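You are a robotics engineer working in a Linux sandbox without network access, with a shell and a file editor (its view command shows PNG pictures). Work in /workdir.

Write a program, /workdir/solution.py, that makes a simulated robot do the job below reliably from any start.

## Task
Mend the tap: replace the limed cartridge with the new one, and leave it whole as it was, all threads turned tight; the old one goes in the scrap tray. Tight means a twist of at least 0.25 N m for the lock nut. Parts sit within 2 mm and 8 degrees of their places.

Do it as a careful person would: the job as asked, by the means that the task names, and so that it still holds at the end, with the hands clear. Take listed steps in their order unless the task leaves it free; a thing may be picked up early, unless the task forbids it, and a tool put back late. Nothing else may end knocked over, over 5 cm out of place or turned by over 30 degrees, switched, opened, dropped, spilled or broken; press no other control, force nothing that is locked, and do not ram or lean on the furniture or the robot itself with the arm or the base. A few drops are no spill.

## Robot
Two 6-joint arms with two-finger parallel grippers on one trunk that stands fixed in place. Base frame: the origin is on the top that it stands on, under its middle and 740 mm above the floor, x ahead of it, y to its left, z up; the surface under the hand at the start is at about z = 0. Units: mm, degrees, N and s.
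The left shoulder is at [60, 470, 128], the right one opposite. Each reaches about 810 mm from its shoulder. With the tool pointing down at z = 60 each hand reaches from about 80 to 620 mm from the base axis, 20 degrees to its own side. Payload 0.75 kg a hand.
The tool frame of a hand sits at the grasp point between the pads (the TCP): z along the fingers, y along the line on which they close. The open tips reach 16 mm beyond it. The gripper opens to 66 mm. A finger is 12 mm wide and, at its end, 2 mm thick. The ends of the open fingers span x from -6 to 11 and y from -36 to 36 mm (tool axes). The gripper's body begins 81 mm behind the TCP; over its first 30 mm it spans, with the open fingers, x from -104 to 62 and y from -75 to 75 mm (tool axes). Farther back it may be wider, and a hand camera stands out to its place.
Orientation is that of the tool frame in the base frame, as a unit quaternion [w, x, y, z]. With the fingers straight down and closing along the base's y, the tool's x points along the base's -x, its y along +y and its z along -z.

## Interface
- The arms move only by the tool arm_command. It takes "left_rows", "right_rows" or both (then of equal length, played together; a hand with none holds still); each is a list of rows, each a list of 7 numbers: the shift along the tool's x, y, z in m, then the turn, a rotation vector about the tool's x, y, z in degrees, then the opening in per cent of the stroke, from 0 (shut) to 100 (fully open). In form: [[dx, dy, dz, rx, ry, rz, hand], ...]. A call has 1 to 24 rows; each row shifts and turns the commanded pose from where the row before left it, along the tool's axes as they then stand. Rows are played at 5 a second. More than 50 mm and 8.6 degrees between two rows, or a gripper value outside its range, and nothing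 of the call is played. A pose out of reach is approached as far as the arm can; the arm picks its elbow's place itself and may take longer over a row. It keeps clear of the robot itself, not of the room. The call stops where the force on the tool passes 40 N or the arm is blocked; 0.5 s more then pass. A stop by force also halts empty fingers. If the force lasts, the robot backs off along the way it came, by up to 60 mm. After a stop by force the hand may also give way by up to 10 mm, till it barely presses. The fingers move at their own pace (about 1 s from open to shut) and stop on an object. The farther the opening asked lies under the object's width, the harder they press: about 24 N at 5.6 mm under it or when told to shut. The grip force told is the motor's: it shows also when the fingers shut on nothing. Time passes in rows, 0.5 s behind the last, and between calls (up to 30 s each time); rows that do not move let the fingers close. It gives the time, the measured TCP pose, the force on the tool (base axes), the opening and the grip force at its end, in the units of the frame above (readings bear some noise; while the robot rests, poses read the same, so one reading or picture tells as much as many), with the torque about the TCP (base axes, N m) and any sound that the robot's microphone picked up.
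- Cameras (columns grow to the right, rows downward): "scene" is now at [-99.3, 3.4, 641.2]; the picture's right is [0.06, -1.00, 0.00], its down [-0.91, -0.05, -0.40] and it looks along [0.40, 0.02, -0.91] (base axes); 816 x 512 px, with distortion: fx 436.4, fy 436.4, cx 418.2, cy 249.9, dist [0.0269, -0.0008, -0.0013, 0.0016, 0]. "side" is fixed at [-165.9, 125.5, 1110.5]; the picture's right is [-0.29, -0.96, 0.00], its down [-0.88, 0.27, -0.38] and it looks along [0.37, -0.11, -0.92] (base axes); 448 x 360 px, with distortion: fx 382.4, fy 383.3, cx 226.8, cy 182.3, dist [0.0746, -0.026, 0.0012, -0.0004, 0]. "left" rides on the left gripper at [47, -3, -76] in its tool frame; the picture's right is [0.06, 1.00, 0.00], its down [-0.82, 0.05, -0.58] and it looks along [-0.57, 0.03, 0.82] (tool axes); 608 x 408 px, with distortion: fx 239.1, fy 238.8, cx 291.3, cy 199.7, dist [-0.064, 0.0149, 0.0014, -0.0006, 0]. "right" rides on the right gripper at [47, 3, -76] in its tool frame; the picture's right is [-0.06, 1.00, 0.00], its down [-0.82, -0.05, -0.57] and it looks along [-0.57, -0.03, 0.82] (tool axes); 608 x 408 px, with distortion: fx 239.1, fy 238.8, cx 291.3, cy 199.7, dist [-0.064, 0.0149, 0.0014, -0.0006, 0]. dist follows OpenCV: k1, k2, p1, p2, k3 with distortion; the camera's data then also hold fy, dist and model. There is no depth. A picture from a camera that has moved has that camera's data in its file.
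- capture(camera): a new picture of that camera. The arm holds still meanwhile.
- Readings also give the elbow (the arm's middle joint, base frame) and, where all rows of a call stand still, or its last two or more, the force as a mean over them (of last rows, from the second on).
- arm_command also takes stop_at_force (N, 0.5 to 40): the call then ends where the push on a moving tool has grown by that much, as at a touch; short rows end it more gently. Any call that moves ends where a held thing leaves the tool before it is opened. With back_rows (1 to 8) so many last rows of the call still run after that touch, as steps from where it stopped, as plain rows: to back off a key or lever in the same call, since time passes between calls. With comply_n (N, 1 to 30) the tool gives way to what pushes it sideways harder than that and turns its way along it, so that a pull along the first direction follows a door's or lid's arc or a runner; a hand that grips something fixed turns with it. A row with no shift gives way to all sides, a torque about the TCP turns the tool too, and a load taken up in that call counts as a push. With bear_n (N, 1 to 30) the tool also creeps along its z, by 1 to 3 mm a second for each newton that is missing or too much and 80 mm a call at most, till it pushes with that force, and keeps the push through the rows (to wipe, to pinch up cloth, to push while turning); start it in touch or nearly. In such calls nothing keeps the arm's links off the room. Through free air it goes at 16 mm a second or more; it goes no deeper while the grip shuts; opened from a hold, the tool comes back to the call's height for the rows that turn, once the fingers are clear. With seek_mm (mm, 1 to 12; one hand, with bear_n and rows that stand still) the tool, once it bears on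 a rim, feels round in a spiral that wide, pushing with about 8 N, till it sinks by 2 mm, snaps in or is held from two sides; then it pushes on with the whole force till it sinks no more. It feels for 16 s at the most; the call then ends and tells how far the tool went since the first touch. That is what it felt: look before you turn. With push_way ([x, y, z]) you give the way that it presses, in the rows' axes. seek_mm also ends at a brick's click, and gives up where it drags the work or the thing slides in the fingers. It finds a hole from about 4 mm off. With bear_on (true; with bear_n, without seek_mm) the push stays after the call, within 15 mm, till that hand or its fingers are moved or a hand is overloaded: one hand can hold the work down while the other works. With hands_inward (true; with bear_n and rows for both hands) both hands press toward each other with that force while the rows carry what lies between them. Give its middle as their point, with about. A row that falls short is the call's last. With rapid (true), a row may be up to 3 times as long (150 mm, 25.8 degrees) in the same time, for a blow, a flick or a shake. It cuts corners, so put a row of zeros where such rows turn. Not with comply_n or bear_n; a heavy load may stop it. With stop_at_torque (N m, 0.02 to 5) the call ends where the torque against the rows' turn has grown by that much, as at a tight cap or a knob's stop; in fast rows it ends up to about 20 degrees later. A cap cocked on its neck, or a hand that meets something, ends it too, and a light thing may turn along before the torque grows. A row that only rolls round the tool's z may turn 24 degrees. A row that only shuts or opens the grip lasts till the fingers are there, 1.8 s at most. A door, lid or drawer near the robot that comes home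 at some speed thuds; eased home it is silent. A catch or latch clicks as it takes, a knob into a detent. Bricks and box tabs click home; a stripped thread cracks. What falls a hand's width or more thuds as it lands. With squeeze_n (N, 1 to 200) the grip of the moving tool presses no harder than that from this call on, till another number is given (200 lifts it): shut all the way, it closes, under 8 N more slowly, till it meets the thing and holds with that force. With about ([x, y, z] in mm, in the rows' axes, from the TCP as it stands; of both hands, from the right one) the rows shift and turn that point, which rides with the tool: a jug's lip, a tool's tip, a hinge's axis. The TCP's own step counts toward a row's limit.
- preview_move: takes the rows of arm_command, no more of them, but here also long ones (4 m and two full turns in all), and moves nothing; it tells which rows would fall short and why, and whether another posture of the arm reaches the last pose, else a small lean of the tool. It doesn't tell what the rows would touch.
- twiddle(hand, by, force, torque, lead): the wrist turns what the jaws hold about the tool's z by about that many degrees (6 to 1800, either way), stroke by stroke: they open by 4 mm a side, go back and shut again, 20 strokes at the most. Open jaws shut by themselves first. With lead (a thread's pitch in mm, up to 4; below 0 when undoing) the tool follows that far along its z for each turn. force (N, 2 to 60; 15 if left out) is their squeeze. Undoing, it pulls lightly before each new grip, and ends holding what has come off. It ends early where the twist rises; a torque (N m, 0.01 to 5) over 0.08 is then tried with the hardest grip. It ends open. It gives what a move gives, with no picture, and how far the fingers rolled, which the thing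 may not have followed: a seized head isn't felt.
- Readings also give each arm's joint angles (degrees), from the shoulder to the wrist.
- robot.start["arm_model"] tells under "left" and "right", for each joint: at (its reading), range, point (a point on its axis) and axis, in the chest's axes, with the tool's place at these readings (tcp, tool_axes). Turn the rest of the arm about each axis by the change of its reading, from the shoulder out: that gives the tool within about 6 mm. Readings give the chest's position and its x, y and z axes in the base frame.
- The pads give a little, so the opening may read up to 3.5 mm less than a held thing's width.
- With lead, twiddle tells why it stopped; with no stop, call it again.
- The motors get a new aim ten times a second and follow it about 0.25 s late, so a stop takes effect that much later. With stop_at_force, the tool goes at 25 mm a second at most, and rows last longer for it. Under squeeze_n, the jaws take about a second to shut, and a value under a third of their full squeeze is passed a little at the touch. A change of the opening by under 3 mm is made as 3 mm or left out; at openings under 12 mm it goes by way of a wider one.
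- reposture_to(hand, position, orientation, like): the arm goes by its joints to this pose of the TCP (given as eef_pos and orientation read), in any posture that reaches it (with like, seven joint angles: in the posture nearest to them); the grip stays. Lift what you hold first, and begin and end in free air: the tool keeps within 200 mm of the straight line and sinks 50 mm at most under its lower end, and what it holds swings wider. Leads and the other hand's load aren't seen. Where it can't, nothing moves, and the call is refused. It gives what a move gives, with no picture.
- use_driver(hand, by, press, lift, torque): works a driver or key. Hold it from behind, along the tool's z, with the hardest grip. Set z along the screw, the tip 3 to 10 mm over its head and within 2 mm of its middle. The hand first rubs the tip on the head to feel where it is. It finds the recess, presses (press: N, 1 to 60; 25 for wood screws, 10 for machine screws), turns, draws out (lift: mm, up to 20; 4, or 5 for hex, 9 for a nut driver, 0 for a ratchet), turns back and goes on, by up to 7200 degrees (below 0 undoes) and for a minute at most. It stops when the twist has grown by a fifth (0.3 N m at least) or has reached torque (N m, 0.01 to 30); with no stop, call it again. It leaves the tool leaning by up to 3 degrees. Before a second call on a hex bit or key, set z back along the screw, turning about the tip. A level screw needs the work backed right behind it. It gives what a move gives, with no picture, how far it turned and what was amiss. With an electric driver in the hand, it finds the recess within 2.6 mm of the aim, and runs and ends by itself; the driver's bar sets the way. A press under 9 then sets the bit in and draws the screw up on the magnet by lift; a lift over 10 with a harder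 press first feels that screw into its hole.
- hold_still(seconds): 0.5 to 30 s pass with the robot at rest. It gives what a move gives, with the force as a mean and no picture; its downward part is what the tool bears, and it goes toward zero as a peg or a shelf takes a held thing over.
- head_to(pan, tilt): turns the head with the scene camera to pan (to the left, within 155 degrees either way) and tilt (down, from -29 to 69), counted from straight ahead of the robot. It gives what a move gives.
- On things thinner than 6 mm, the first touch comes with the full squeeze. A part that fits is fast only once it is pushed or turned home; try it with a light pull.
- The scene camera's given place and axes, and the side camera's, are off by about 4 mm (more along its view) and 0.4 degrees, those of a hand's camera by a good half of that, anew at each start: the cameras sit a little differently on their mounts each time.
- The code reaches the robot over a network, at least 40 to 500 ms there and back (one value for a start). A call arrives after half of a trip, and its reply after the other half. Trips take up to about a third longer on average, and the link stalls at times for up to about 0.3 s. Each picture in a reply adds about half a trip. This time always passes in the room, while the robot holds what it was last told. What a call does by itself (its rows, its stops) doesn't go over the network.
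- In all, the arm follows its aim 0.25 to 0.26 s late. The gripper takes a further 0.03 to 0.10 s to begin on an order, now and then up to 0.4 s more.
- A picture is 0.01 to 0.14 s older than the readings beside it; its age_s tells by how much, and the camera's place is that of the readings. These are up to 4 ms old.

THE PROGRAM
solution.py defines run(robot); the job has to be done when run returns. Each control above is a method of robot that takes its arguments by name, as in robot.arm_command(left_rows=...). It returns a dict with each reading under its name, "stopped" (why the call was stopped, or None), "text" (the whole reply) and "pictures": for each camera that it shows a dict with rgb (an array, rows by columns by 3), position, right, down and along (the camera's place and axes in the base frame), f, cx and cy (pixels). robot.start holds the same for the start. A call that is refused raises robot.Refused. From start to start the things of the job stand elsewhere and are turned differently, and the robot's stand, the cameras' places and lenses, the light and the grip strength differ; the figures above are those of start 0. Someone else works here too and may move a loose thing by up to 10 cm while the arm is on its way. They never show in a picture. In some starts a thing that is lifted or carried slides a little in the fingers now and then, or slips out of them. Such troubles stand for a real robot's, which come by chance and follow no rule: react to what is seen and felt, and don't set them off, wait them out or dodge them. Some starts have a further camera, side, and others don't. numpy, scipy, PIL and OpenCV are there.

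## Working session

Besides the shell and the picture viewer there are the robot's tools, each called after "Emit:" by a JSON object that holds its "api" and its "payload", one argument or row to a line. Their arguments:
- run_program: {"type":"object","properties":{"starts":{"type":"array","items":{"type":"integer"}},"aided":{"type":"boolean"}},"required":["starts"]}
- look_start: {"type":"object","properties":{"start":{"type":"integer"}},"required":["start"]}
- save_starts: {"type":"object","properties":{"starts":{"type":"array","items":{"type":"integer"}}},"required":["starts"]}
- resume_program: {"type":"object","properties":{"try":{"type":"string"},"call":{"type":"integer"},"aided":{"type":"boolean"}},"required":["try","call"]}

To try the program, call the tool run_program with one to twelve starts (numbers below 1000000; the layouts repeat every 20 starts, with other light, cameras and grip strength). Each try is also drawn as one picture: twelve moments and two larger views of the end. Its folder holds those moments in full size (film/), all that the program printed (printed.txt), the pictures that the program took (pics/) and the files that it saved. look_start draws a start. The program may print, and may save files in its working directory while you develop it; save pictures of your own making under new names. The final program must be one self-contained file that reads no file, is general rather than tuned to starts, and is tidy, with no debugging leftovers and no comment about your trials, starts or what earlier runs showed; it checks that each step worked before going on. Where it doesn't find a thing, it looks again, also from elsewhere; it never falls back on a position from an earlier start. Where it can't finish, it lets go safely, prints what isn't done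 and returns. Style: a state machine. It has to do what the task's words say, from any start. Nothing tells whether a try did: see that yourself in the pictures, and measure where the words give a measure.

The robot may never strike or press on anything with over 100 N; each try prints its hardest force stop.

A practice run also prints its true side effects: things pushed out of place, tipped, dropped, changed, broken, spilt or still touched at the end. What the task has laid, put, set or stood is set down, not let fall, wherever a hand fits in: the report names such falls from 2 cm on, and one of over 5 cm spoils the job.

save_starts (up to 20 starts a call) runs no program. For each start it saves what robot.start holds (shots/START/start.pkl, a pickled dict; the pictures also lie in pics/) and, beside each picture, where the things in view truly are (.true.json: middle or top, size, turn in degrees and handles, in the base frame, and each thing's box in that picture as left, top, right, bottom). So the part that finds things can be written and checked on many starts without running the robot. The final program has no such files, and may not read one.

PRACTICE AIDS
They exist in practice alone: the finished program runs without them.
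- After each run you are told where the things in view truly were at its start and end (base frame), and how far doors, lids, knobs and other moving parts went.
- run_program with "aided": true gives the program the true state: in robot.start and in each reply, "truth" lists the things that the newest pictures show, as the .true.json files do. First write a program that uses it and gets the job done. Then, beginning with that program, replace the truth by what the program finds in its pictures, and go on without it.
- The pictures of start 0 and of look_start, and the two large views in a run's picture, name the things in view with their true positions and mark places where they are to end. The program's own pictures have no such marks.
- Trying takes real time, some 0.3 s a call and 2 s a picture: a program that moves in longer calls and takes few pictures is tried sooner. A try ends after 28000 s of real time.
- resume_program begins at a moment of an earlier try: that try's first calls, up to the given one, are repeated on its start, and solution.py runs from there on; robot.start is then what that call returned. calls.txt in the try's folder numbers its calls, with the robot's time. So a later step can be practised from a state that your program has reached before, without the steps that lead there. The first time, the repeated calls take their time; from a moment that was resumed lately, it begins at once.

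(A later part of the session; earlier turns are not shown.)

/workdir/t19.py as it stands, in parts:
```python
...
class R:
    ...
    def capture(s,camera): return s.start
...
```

Emit:
{"api": "run_program", "payload": {
  "starts": [1100,1101,1102,1103,1104,1105,1106,1107,1108,1109,1110,1111],
  "aided": false
}}

```text
start 1100: the program ran to its end; ended at 786 s after 472 calls; force stops 0; side effects: none; picture: runs/087_start1100/film.png
truly, at the start (base frame, mm): cartridge middle [274.0, 257.0, 40.0], turned 58.0 degrees; dome cover middle [238.0, 170.0, 95.0], turned -90.0 degrees; tap lever middle [204.0, 170.0, 132.0], turned -90.0 degrees; scrap tray top [226.0, -127.0, 4.0], turned -107.0 degrees; toilet roll middle [418.0, -450.0, 49.0], turned -11.0 degrees; leaflet middle [485.0, 219.0, 133.0], turned -103.0 degrees
truly, at the end (base frame, mm): cartridge middle [238.0, 170.0, 93.0], turned -89.0 degrees; dome cover middle [238.0, 170.0, 95.0], turned -90.0 degrees; tap lever middle [204.0, 169.0, 132.0], turned -89.0 degrees; limed cartridge middle [230.0, -120.0, 44.0], turned -93.0 degrees; scrap tray top [226.0, -127.0, 4.0], turned -107.0 degrees; toilet roll middle [418.0, -450.0, 49.0], turned -11.0 degrees; leaflet middle [485.0, 219.0, 133.0], turned -103.0 degrees
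The lever is on the table.
The dome cover is on the table.
The lock nut is on the table.
The pressure ring is on the table.
The limed cartridge is in the tray.
The new cartridge is on the tap.
The pressure ring is on the tap.
The lock nut is on the tap.
The dome cover is on the tap.
The lever is on the tap.
The tap is mended.

start 1101: the program ran to its end; ended at 828 s after 479 calls; force stops 0; side effects: none; picture: runs/087_start1101/film.png
truly, at the start (base frame, mm): cartridge middle [276.0, 255.0, 40.0], turned -128.0 degrees; dome cover middle [238.0, 120.0, 95.0], turned -90.0 degrees; tap lever middle [204.0, 120.0, 132.0], turned -90.0 degrees; scrap tray top [247.0, -105.0, 4.0], turned -116.0 degrees; toilet roll middle [418.0, -500.0, 49.0], turned -11.0 degrees; leaflet middle [469.0, 132.0, 133.0], turned -85.0 degrees; airer arm middle [498.0, -220.0, 6.0], turned 6.0 degrees
truly, at the end (base frame, mm): cartridge middle [238.0, 120.0, 93.0], turned -93.0 degrees; dome cover middle [238.0, 121.0, 95.0], turned -89.0 degrees; tap lever middle [204.0, 121.0, 132.0], turned -93.0 degrees; limed cartridge middle [246.0, -106.0, 44.0], turned -91.0 degrees; scrap tray top [247.0, -105.0, 4.0], turned -116.0 degrees; toilet roll middle [418.0, -500.0, 49.0], turned -11.0 degrees; airer arm middle [498.0, -220.0, 6.0], turned 6.0 degrees; leaflet middle [469.0, 132.0, 133.0], turned -85.0 degrees
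The lever is on the table.
The dome cover is on the table.
The lock nut is on the table.
The pressure ring is on the table.
The limed cartridge is in the tray.
The new cartridge is on the tap.
The pressure ring is on the tap.
The lock nut is on the tap.
The dome cover is on the tap.
The lever is on the tap.
The tap is mended.

start 1102: the program ran to its end; ended at 3397 s after 1562 calls; force stops 0; side effects: mx cartridge on the floor; picture: runs/087_start1102/film.png
truly, at the start (base frame, mm): cartridge middle [270.0, 116.0, 40.0], turned -53.0 degrees; dome cover middle [388.0, 70.0, 95.0], turned -90.0 degrees; tap lever middle [354.0, 70.0, 132.0], turned -90.0 degrees; scrap tray top [255.0, -80.0, 4.0], turned -121.0 degrees; scrap tray middle [255.0, -80.0, 15.0], turned -121.0 degrees; leaflet middle [635.0, 14.0, 133.0], turned -91.0 degrees
truly, at the end (base frame, mm): cartridge middle [-746.0, -583.0, -722.0], turned -90.0 degrees; pressure ring middle [362.0, 335.0, 5.0], turned -91.0 degrees; dome cover middle [290.0, 261.0, 19.0], turned -90.0 degrees; tap lever middle [361.0, 187.0, 12.0], turned -30.0 degrees; lock nut middle [446.0, 286.0, 15.0], turned -35.0 degrees; limed cartridge middle [252.0, -83.0, 44.0], turned -89.0 degrees; scrap tray top [255.0, -80.0, 4.0], turned -121.0 degrees; toilet roll middle [568.0, -550.0, 49.0], turned -11.0 degrees
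Setback: the lever slipped.
The lever is on the table.
The dome cover is on the table.
The lock nut is on the table.
The pressure ring is on the table.
The limed cartridge is in the tray.
Setback: the new cartridge is no longer where it was.
Setback: the new cartridge is not to be found.
Setback: the new cartridge is not to be found.
Setback: the new cartridge is not to be found.
Setback: the new cartridge is not to be found.
Setback: the new cartridge is not to be found.
Setback: the new cartridge is not to be found.
Setback: the new cartridge is not to be found.
Setback: the new cartridge is not to be found.
Setback: the new cartridge is not to be found.
Setback: the new cartridge is not to be found.
Setback: the new cartridge is not to be found.
Not done: new cartridge to the tap, pressure ring to the tap, lock nut to the tap, dome cover to the tap, lever to the tap.

start 1103: the program ran to its end; ended at 845 s after 469 calls; force stops 0; side effects: none; picture: runs/087_start1103/film.png
truly, at the start (base frame, mm): cartridge middle [199.0, 155.0, 40.0], turned 49.0 degrees; dome cover middle [338.0, 120.0, 95.0], turned -90.0 degrees; tap lever middle [304.0, 120.0, 132.0], turned -90.0 degrees; scrap tray top [249.0, -147.0, 4.0], turned -61.0 degrees; scrap tray middle [249.0, -147.0, 15.0], turned -61.0 degrees; leaflet middle [564.0, 68.0, 133.0], turned -98.0 degrees
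truly, at the end (base frame, mm): cartridge middle [338.0, 120.0, 93.0], turned -91.0 degrees; dome cover middle [338.0, 121.0, 95.0], turned -89.0 degrees; tap lever middle [304.0, 120.0, 132.0], turned -90.0 degrees; limed cartridge middle [251.0, -150.0, 44.0], turned -90.0 degrees; scrap tray top [249.0, -147.0, 4.0], turned -61.0 degrees; toilet roll middle [518.0, -500.0, 49.0], turned -11.0 degrees; scrap tray middle [249.0, -147.0, 15.0], turned -61.0 degrees
The lever is on the table.
The dome cover is on the table.
The lock nut is on the table.
The pressure ring is on the table.
The limed cartridge is in the tray.
The new cartridge is on the tap.
The pressure ring is on the tap.
The lock nut is on the tap.
The dome cover is on the tap.
The lever is on the tap.
The tap is mended.

start 1104: the program ran to its end; ended at 975 s after 524 calls; force stops 0; side effects: none; picture: runs/087_start1104/film.png
truly, at the start (base frame, mm): cartridge middle [414.0, 127.0, 40.0], turned 58.0 degrees; dome cover middle [338.0, 20.0, 95.0], turned -90.0 degrees; tap lever middle [304.0, 20.0, 132.0], turned -90.0 degrees; scrap tray top [236.0, -158.0, 4.0], turned -121.0 degrees; scrap tray middle [236.0, -158.0, 15.0], turned -121.0 degrees; leaflet middle [606.0, 2.0, 133.0], turned -101.0 degrees
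truly, at the end (base frame, mm): cartridge middle [338.0, 20.0, 93.0], turned -91.0 degrees; dome cover middle [337.0, 20.0, 95.0], turned -89.0 degrees; tap lever middle [304.0, 21.0, 132.0], turned -91.0 degrees; limed cartridge middle [247.0, -161.0, 44.0], turned -89.0 degrees; scrap tray top [236.0, -158.0, 4.0], turned -121.0 degrees; toilet roll middle [518.0, -600.0, 49.0], turned -11.0 degrees; scrap tray middle [236.0, -158.0, 15.0], turned -121.0 degrees; airer arm middle [598.0, -320.0, 6.0], turned 6.0 degrees
The lever is on the table.
The dome cover is on the table.
The lock nut is on the table.
Setback: the cartridge came up with the ring.
The pressure ring is on the table.
The limed cartridge is in the tray.
The new cartridge is on the tap.
The pressure ring is on the tap.
Setback: the lock nut is no longer where it was.
The lock nut is on the tap.
The dome cover is on the tap.
The lever is on the tap.
The tap is mended.

start 1105: the program ran to its end; ended at 1039 s after 516 calls; force stops 0; side effects: none; picture: runs/087_start1105/film.png
truly, at the start (base frame, mm): cartridge middle [145.0, 218.0, 40.0], turned 123.0 degrees; dome cover middle [238.0, 170.0, 95.0], turned -90.0 degrees; tap lever middle [204.0, 170.0, 132.0], turned -90.0 degrees; scrap tray top [151.0, -110.0, 4.0], turned -93.0 degrees; toilet roll middle [418.0, -450.0, 49.0], turned -11.0 degrees; leaflet middle [468.0, 186.0, 133.0], turned -97.0 degrees
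truly, at the end (base frame, mm): cartridge middle [238.0, 170.0, 93.0], turned -90.0 degrees; dome cover middle [238.0, 170.0, 95.0], turned -91.0 degrees; tap lever middle [204.0, 170.0, 132.0], turned -90.0 degrees; limed cartridge middle [155.0, -112.0, 44.0], turned -90.0 degrees; scrap tray top [151.0, -110.0, 4.0], turned -93.0 degrees; toilet roll middle [418.0, -450.0, 49.0], turned -11.0 degrees; leaflet middle [468.0, 186.0, 133.0], turned -97.0 degrees
The lever is on the table.
The dome cover is on the table.
The lock nut is on the table.
The pressure ring is on the table.
The limed cartridge is in the tray.
Setback: the new cartridge has to be taken anew.
The new cartridge is on the tap.
The pressure ring is on the tap.
The lock nut is on the tap.
The dome cover is on the tap.
The lever is on the tap.
The tap is mended.

start 1106: the program ran to its end; ended at 844 s after 480 calls; force stops 0; side effects: none; picture: runs/087_start1106/film.png
truly, at the start (base frame, mm): cartridge middle [94.0, 196.0, 40.0], turned -95.0 degrees; dome cover middle [188.0, 70.0, 95.0], turned -90.0 degrees; tap lever middle [154.0, 70.0, 132.0], turned -90.0 degrees; scrap tray top [91.0, -208.0, 4.0], turned -79.0 degrees; toilet roll middle [368.0, -550.0, 49.0], turned -11.0 degrees; leaflet middle [424.0, -1.0, 133.0], turned -81.0 degrees; airer arm middle [448.0, -270.0, 6.0], turned 6.0 degrees
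truly, at the end (base frame, mm): cartridge middle [188.0, 70.0, 93.0], turned -90.0 degrees; dome cover middle [187.0, 70.0, 95.0], turned -90.0 degrees; tap lever middle [154.0, 70.0, 132.0], turned -90.0 degrees; limed cartridge middle [98.0, -206.0, 44.0], turned -87.0 degrees; scrap tray top [91.0, -208.0, 4.0], turned -79.0 degrees; toilet roll middle [368.0, -550.0, 49.0], turned -11.0 degrees; airer arm middle [448.0, -270.0, 6.0], turned 6.0 degrees; scrap tray middle [91.0, -208.0, 15.0], turned -79.0 degrees
The lever is on the table.
The dome cover is on the table.
Setback: the lock nut slipped.
The lock nut is on the table.
The pressure ring is on the table.
The limed cartridge is in the tray.
The new cartridge is on the tap.
The pressure ring is on the tap.
The lock nut is on the tap.
The dome cover is on the tap.
The lever is on the tap.
The tap is mended.

start 1107: the program ran to its end; ended at 925 s after 484 calls; force stops 0; side effects: none; picture: runs/087_start1107/film.png
truly, at the start (base frame, mm): cartridge middle [195.0, 272.0, 40.0], turned -146.0 degrees; dome cover middle [288.0, 120.0, 95.0], turned -90.0 degrees; tap lever middle [254.0, 120.0, 132.0], turned -90.0 degrees; scrap tray top [219.0, -97.0, 4.0], turned -109.0 degrees; toilet roll middle [468.0, -500.0, 49.0], turned -11.0 degrees; leaflet middle [523.0, 124.0, 133.0], turned -98.0 degrees
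truly, at the end (base frame, mm): cartridge middle [288.0, 120.0, 93.0], turned -90.0 degrees; dome cover middle [288.0, 120.0, 95.0], turned -90.0 degrees; tap lever middle [254.0, 120.0, 132.0], turned -90.0 degrees; limed cartridge middle [216.0, -97.0, 44.0], turned -91.0 degrees; scrap tray top [219.0, -97.0, 4.0], turned -110.0 degrees; toilet roll middle [468.0, -500.0, 49.0], turned -11.0 degrees; airer arm middle [548.0, -220.0, 6.0], turned 6.0 degrees
The lever is on the table.
The dome cover is on the table.
Setback: the lock nut slipped.
The lock nut is on the table.
The pressure ring is on the table.
The limed cartridge is in the tray.
The new cartridge is on the tap.
The pressure ring is on the tap.
The lock nut is on the tap.
The dome cover is on the tap.
The lever is on the tap.
The tap is mended.

start 1108: the program ran to its end; ended at 940 s after 524 calls; force stops 0; side effects: none; picture: runs/087_start1108/film.png
truly, at the start (base frame, mm): cartridge middle [293.0, 163.0, 40.0], turned 29.0 degrees; dome cover middle [188.0, 70.0, 95.0], turned -90.0 degrees; tap lever middle [154.0, 70.0, 132.0], turned -90.0 degrees; scrap tray top [21.0, -180.0, 4.0], turned -129.0 degrees; leaflet middle [443.0, 102.0, 133.0], turned -90.0 degrees; airer arm middle [448.0, -270.0, 6.0], turned 6.0 degrees; scrap tray middle [21.0, -180.0, 15.0], turned -129.0 degrees
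truly, at the end (base frame, mm): cartridge middle [188.0, 70.0, 93.0], turned -89.0 degrees; dome cover middle [188.0, 70.0, 95.0], turned -90.0 degrees; tap lever middle [154.0, 70.0, 132.0], turned -89.0 degrees; limed cartridge middle [9.0, -185.0, 44.0], turned -85.0 degrees; scrap tray top [21.0, -180.0, 4.0], turned -129.0 degrees; toilet roll middle [368.0, -550.0, 49.0], turned -11.0 degrees; airer arm middle [448.0, -270.0, 6.0], turned 6.0 degrees; leaflet middle [443.0, 102.0, 133.0], turned -90.0 degrees
The lever is on the table.
The dome cover is on the table.
The lock nut is on the table.
The pressure ring is on the table.
Setback: the limed cartridge is no longer where it was.
The limed cartridge is in the tray.
The new cartridge is on the tap.
The pressure ring is on the tap.
The lock nut is on the tap.
The dome cover is on the tap.
The lever is on the tap.
The tap is mended.

start 1109: the program ran to its end; ended at 739 s after 434 calls; force stops 0; side effects: none; picture: runs/087_start1109/film.png
truly, at the start (base frame, mm): cartridge middle [340.0, 116.0, 40.0], turned 75.0 degrees; dome cover middle [238.0, 170.0, 95.0], turned -90.0 degrees; tap lever middle [204.0, 170.0, 132.0], turned -90.0 degrees; scrap tray top [231.0, -19.0, 4.0], turned -109.0 degrees; toilet roll middle [418.0, -450.0, 49.0], turned -11.0 degrees
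truly, at the end (base frame, mm): cartridge middle [238.0, 170.0, 93.0], turned -90.0 degrees; dome cover middle [237.0, 170.0, 95.0], turned -90.0 degrees; tap lever middle [204.0, 170.0, 132.0], turned -90.0 degrees; limed cartridge middle [232.0, -22.0, 44.0], turned -90.0 degrees; scrap tray top [231.0, -19.0, 4.0], turned -109.0 degrees; toilet roll middle [418.0, -450.0, 49.0], turned -11.0 degrees
The lever is on the table.
The dome cover is on the table.
The lock nut is on the table.
The pressure ring is on the table.
The limed cartridge is in the tray.
The new cartridge is on the tap.
The pressure ring is on the tap.
The lock nut is on the tap.
The dome cover is on the tap.
The lever is on the tap.
The tap is mended.

start 1110: the program ran to its end; ended at 832 s after 474 calls; force stops 0; side effects: none; picture: runs/087_start1110/film.png
truly, at the start (base frame, mm): cartridge middle [240.0, 143.0, 40.0], turned 48.0 degrees; dome cover middle [338.0, 170.0, 95.0], turned -90.0 degrees; tap lever middle [304.0, 170.0, 132.0], turned -90.0 degrees; scrap tray top [167.0, -73.0, 4.0], turned -87.0 degrees; toilet roll middle [518.0, -450.0, 49.0], turned -11.0 degrees; leaflet middle [567.0, 106.0, 133.0], turned -86.0 degrees
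truly, at the end (base frame, mm): cartridge middle [338.0, 170.0, 93.0], turned -90.0 degrees; dome cover middle [339.0, 170.0, 95.0], turned -88.0 degrees; tap lever middle [304.0, 170.0, 132.0], turned -90.0 degrees; limed cartridge middle [168.0, -70.0, 44.0], turned -60.0 degrees; scrap tray top [167.0, -73.0, 4.0], turned -87.0 degrees; toilet roll middle [518.0, -450.0, 49.0], turned -11.0 degrees
The lever is on the table.
The dome cover is on the table.
The lock nut is on the table.
The pressure ring is on the table.
The limed cartridge is in the tray.
Setback: the new cartridge has to be taken anew.
The new cartridge is on the tap.
The pressure ring is on the tap.
The lock nut is on the tap.
The dome cover is on the tap.
The lever is on the tap.
The tap is mended.

start 1111: the program ran to its end; ended at 963 s after 472 calls; force stops 0; side effects: none; picture: runs/087_start1111/film.png
truly, at the start (base frame, mm): cartridge middle [344.0, 105.0, 40.0], turned -157.0 degrees; dome cover middle [338.0, 20.0, 95.0], turned -90.0 degrees; tap lever middle [304.0, 20.0, 132.0], turned -90.0 degrees; scrap tray top [277.0, -183.0, 4.0], turned -122.0 degrees; scrap tray middle [277.0, -183.0, 15.0], turned -122.0 degrees; leaflet middle [545.0, 4.0, 133.0], turned -72.0 degrees
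truly, at the end (base frame, mm): cartridge middle [338.0, 20.0, 93.0], turned -89.0 degrees; dome cover middle [338.0, 20.0, 95.0], turned -90.0 degrees; tap lever middle [304.0, 20.0, 132.0], turned -89.0 degrees; limed cartridge middle [279.0, -174.0, 44.0], turned -89.0 degrees; scrap tray top [277.0, -183.0, 4.0], turned -122.0 degrees; toilet roll middle [518.0, -600.0, 49.0], turned -11.0 degrees; scrap tray middle [277.0, -183.0, 15.0], turned -122.0 degrees; airer arm middle [598.0, -320.0, 6.0], turned 6.0 degrees
The lever is on the table.
The dome cover is on the table.
The lock nut is on the table.
The pressure ring is on the table.
The limed cartridge is in the tray.
The new cartridge is on the tap.
The pressure ring is on the tap.
The lock nut is on the tap.
The dome cover is on the tap.
The lever is on the tap.
The tap is mended.
```

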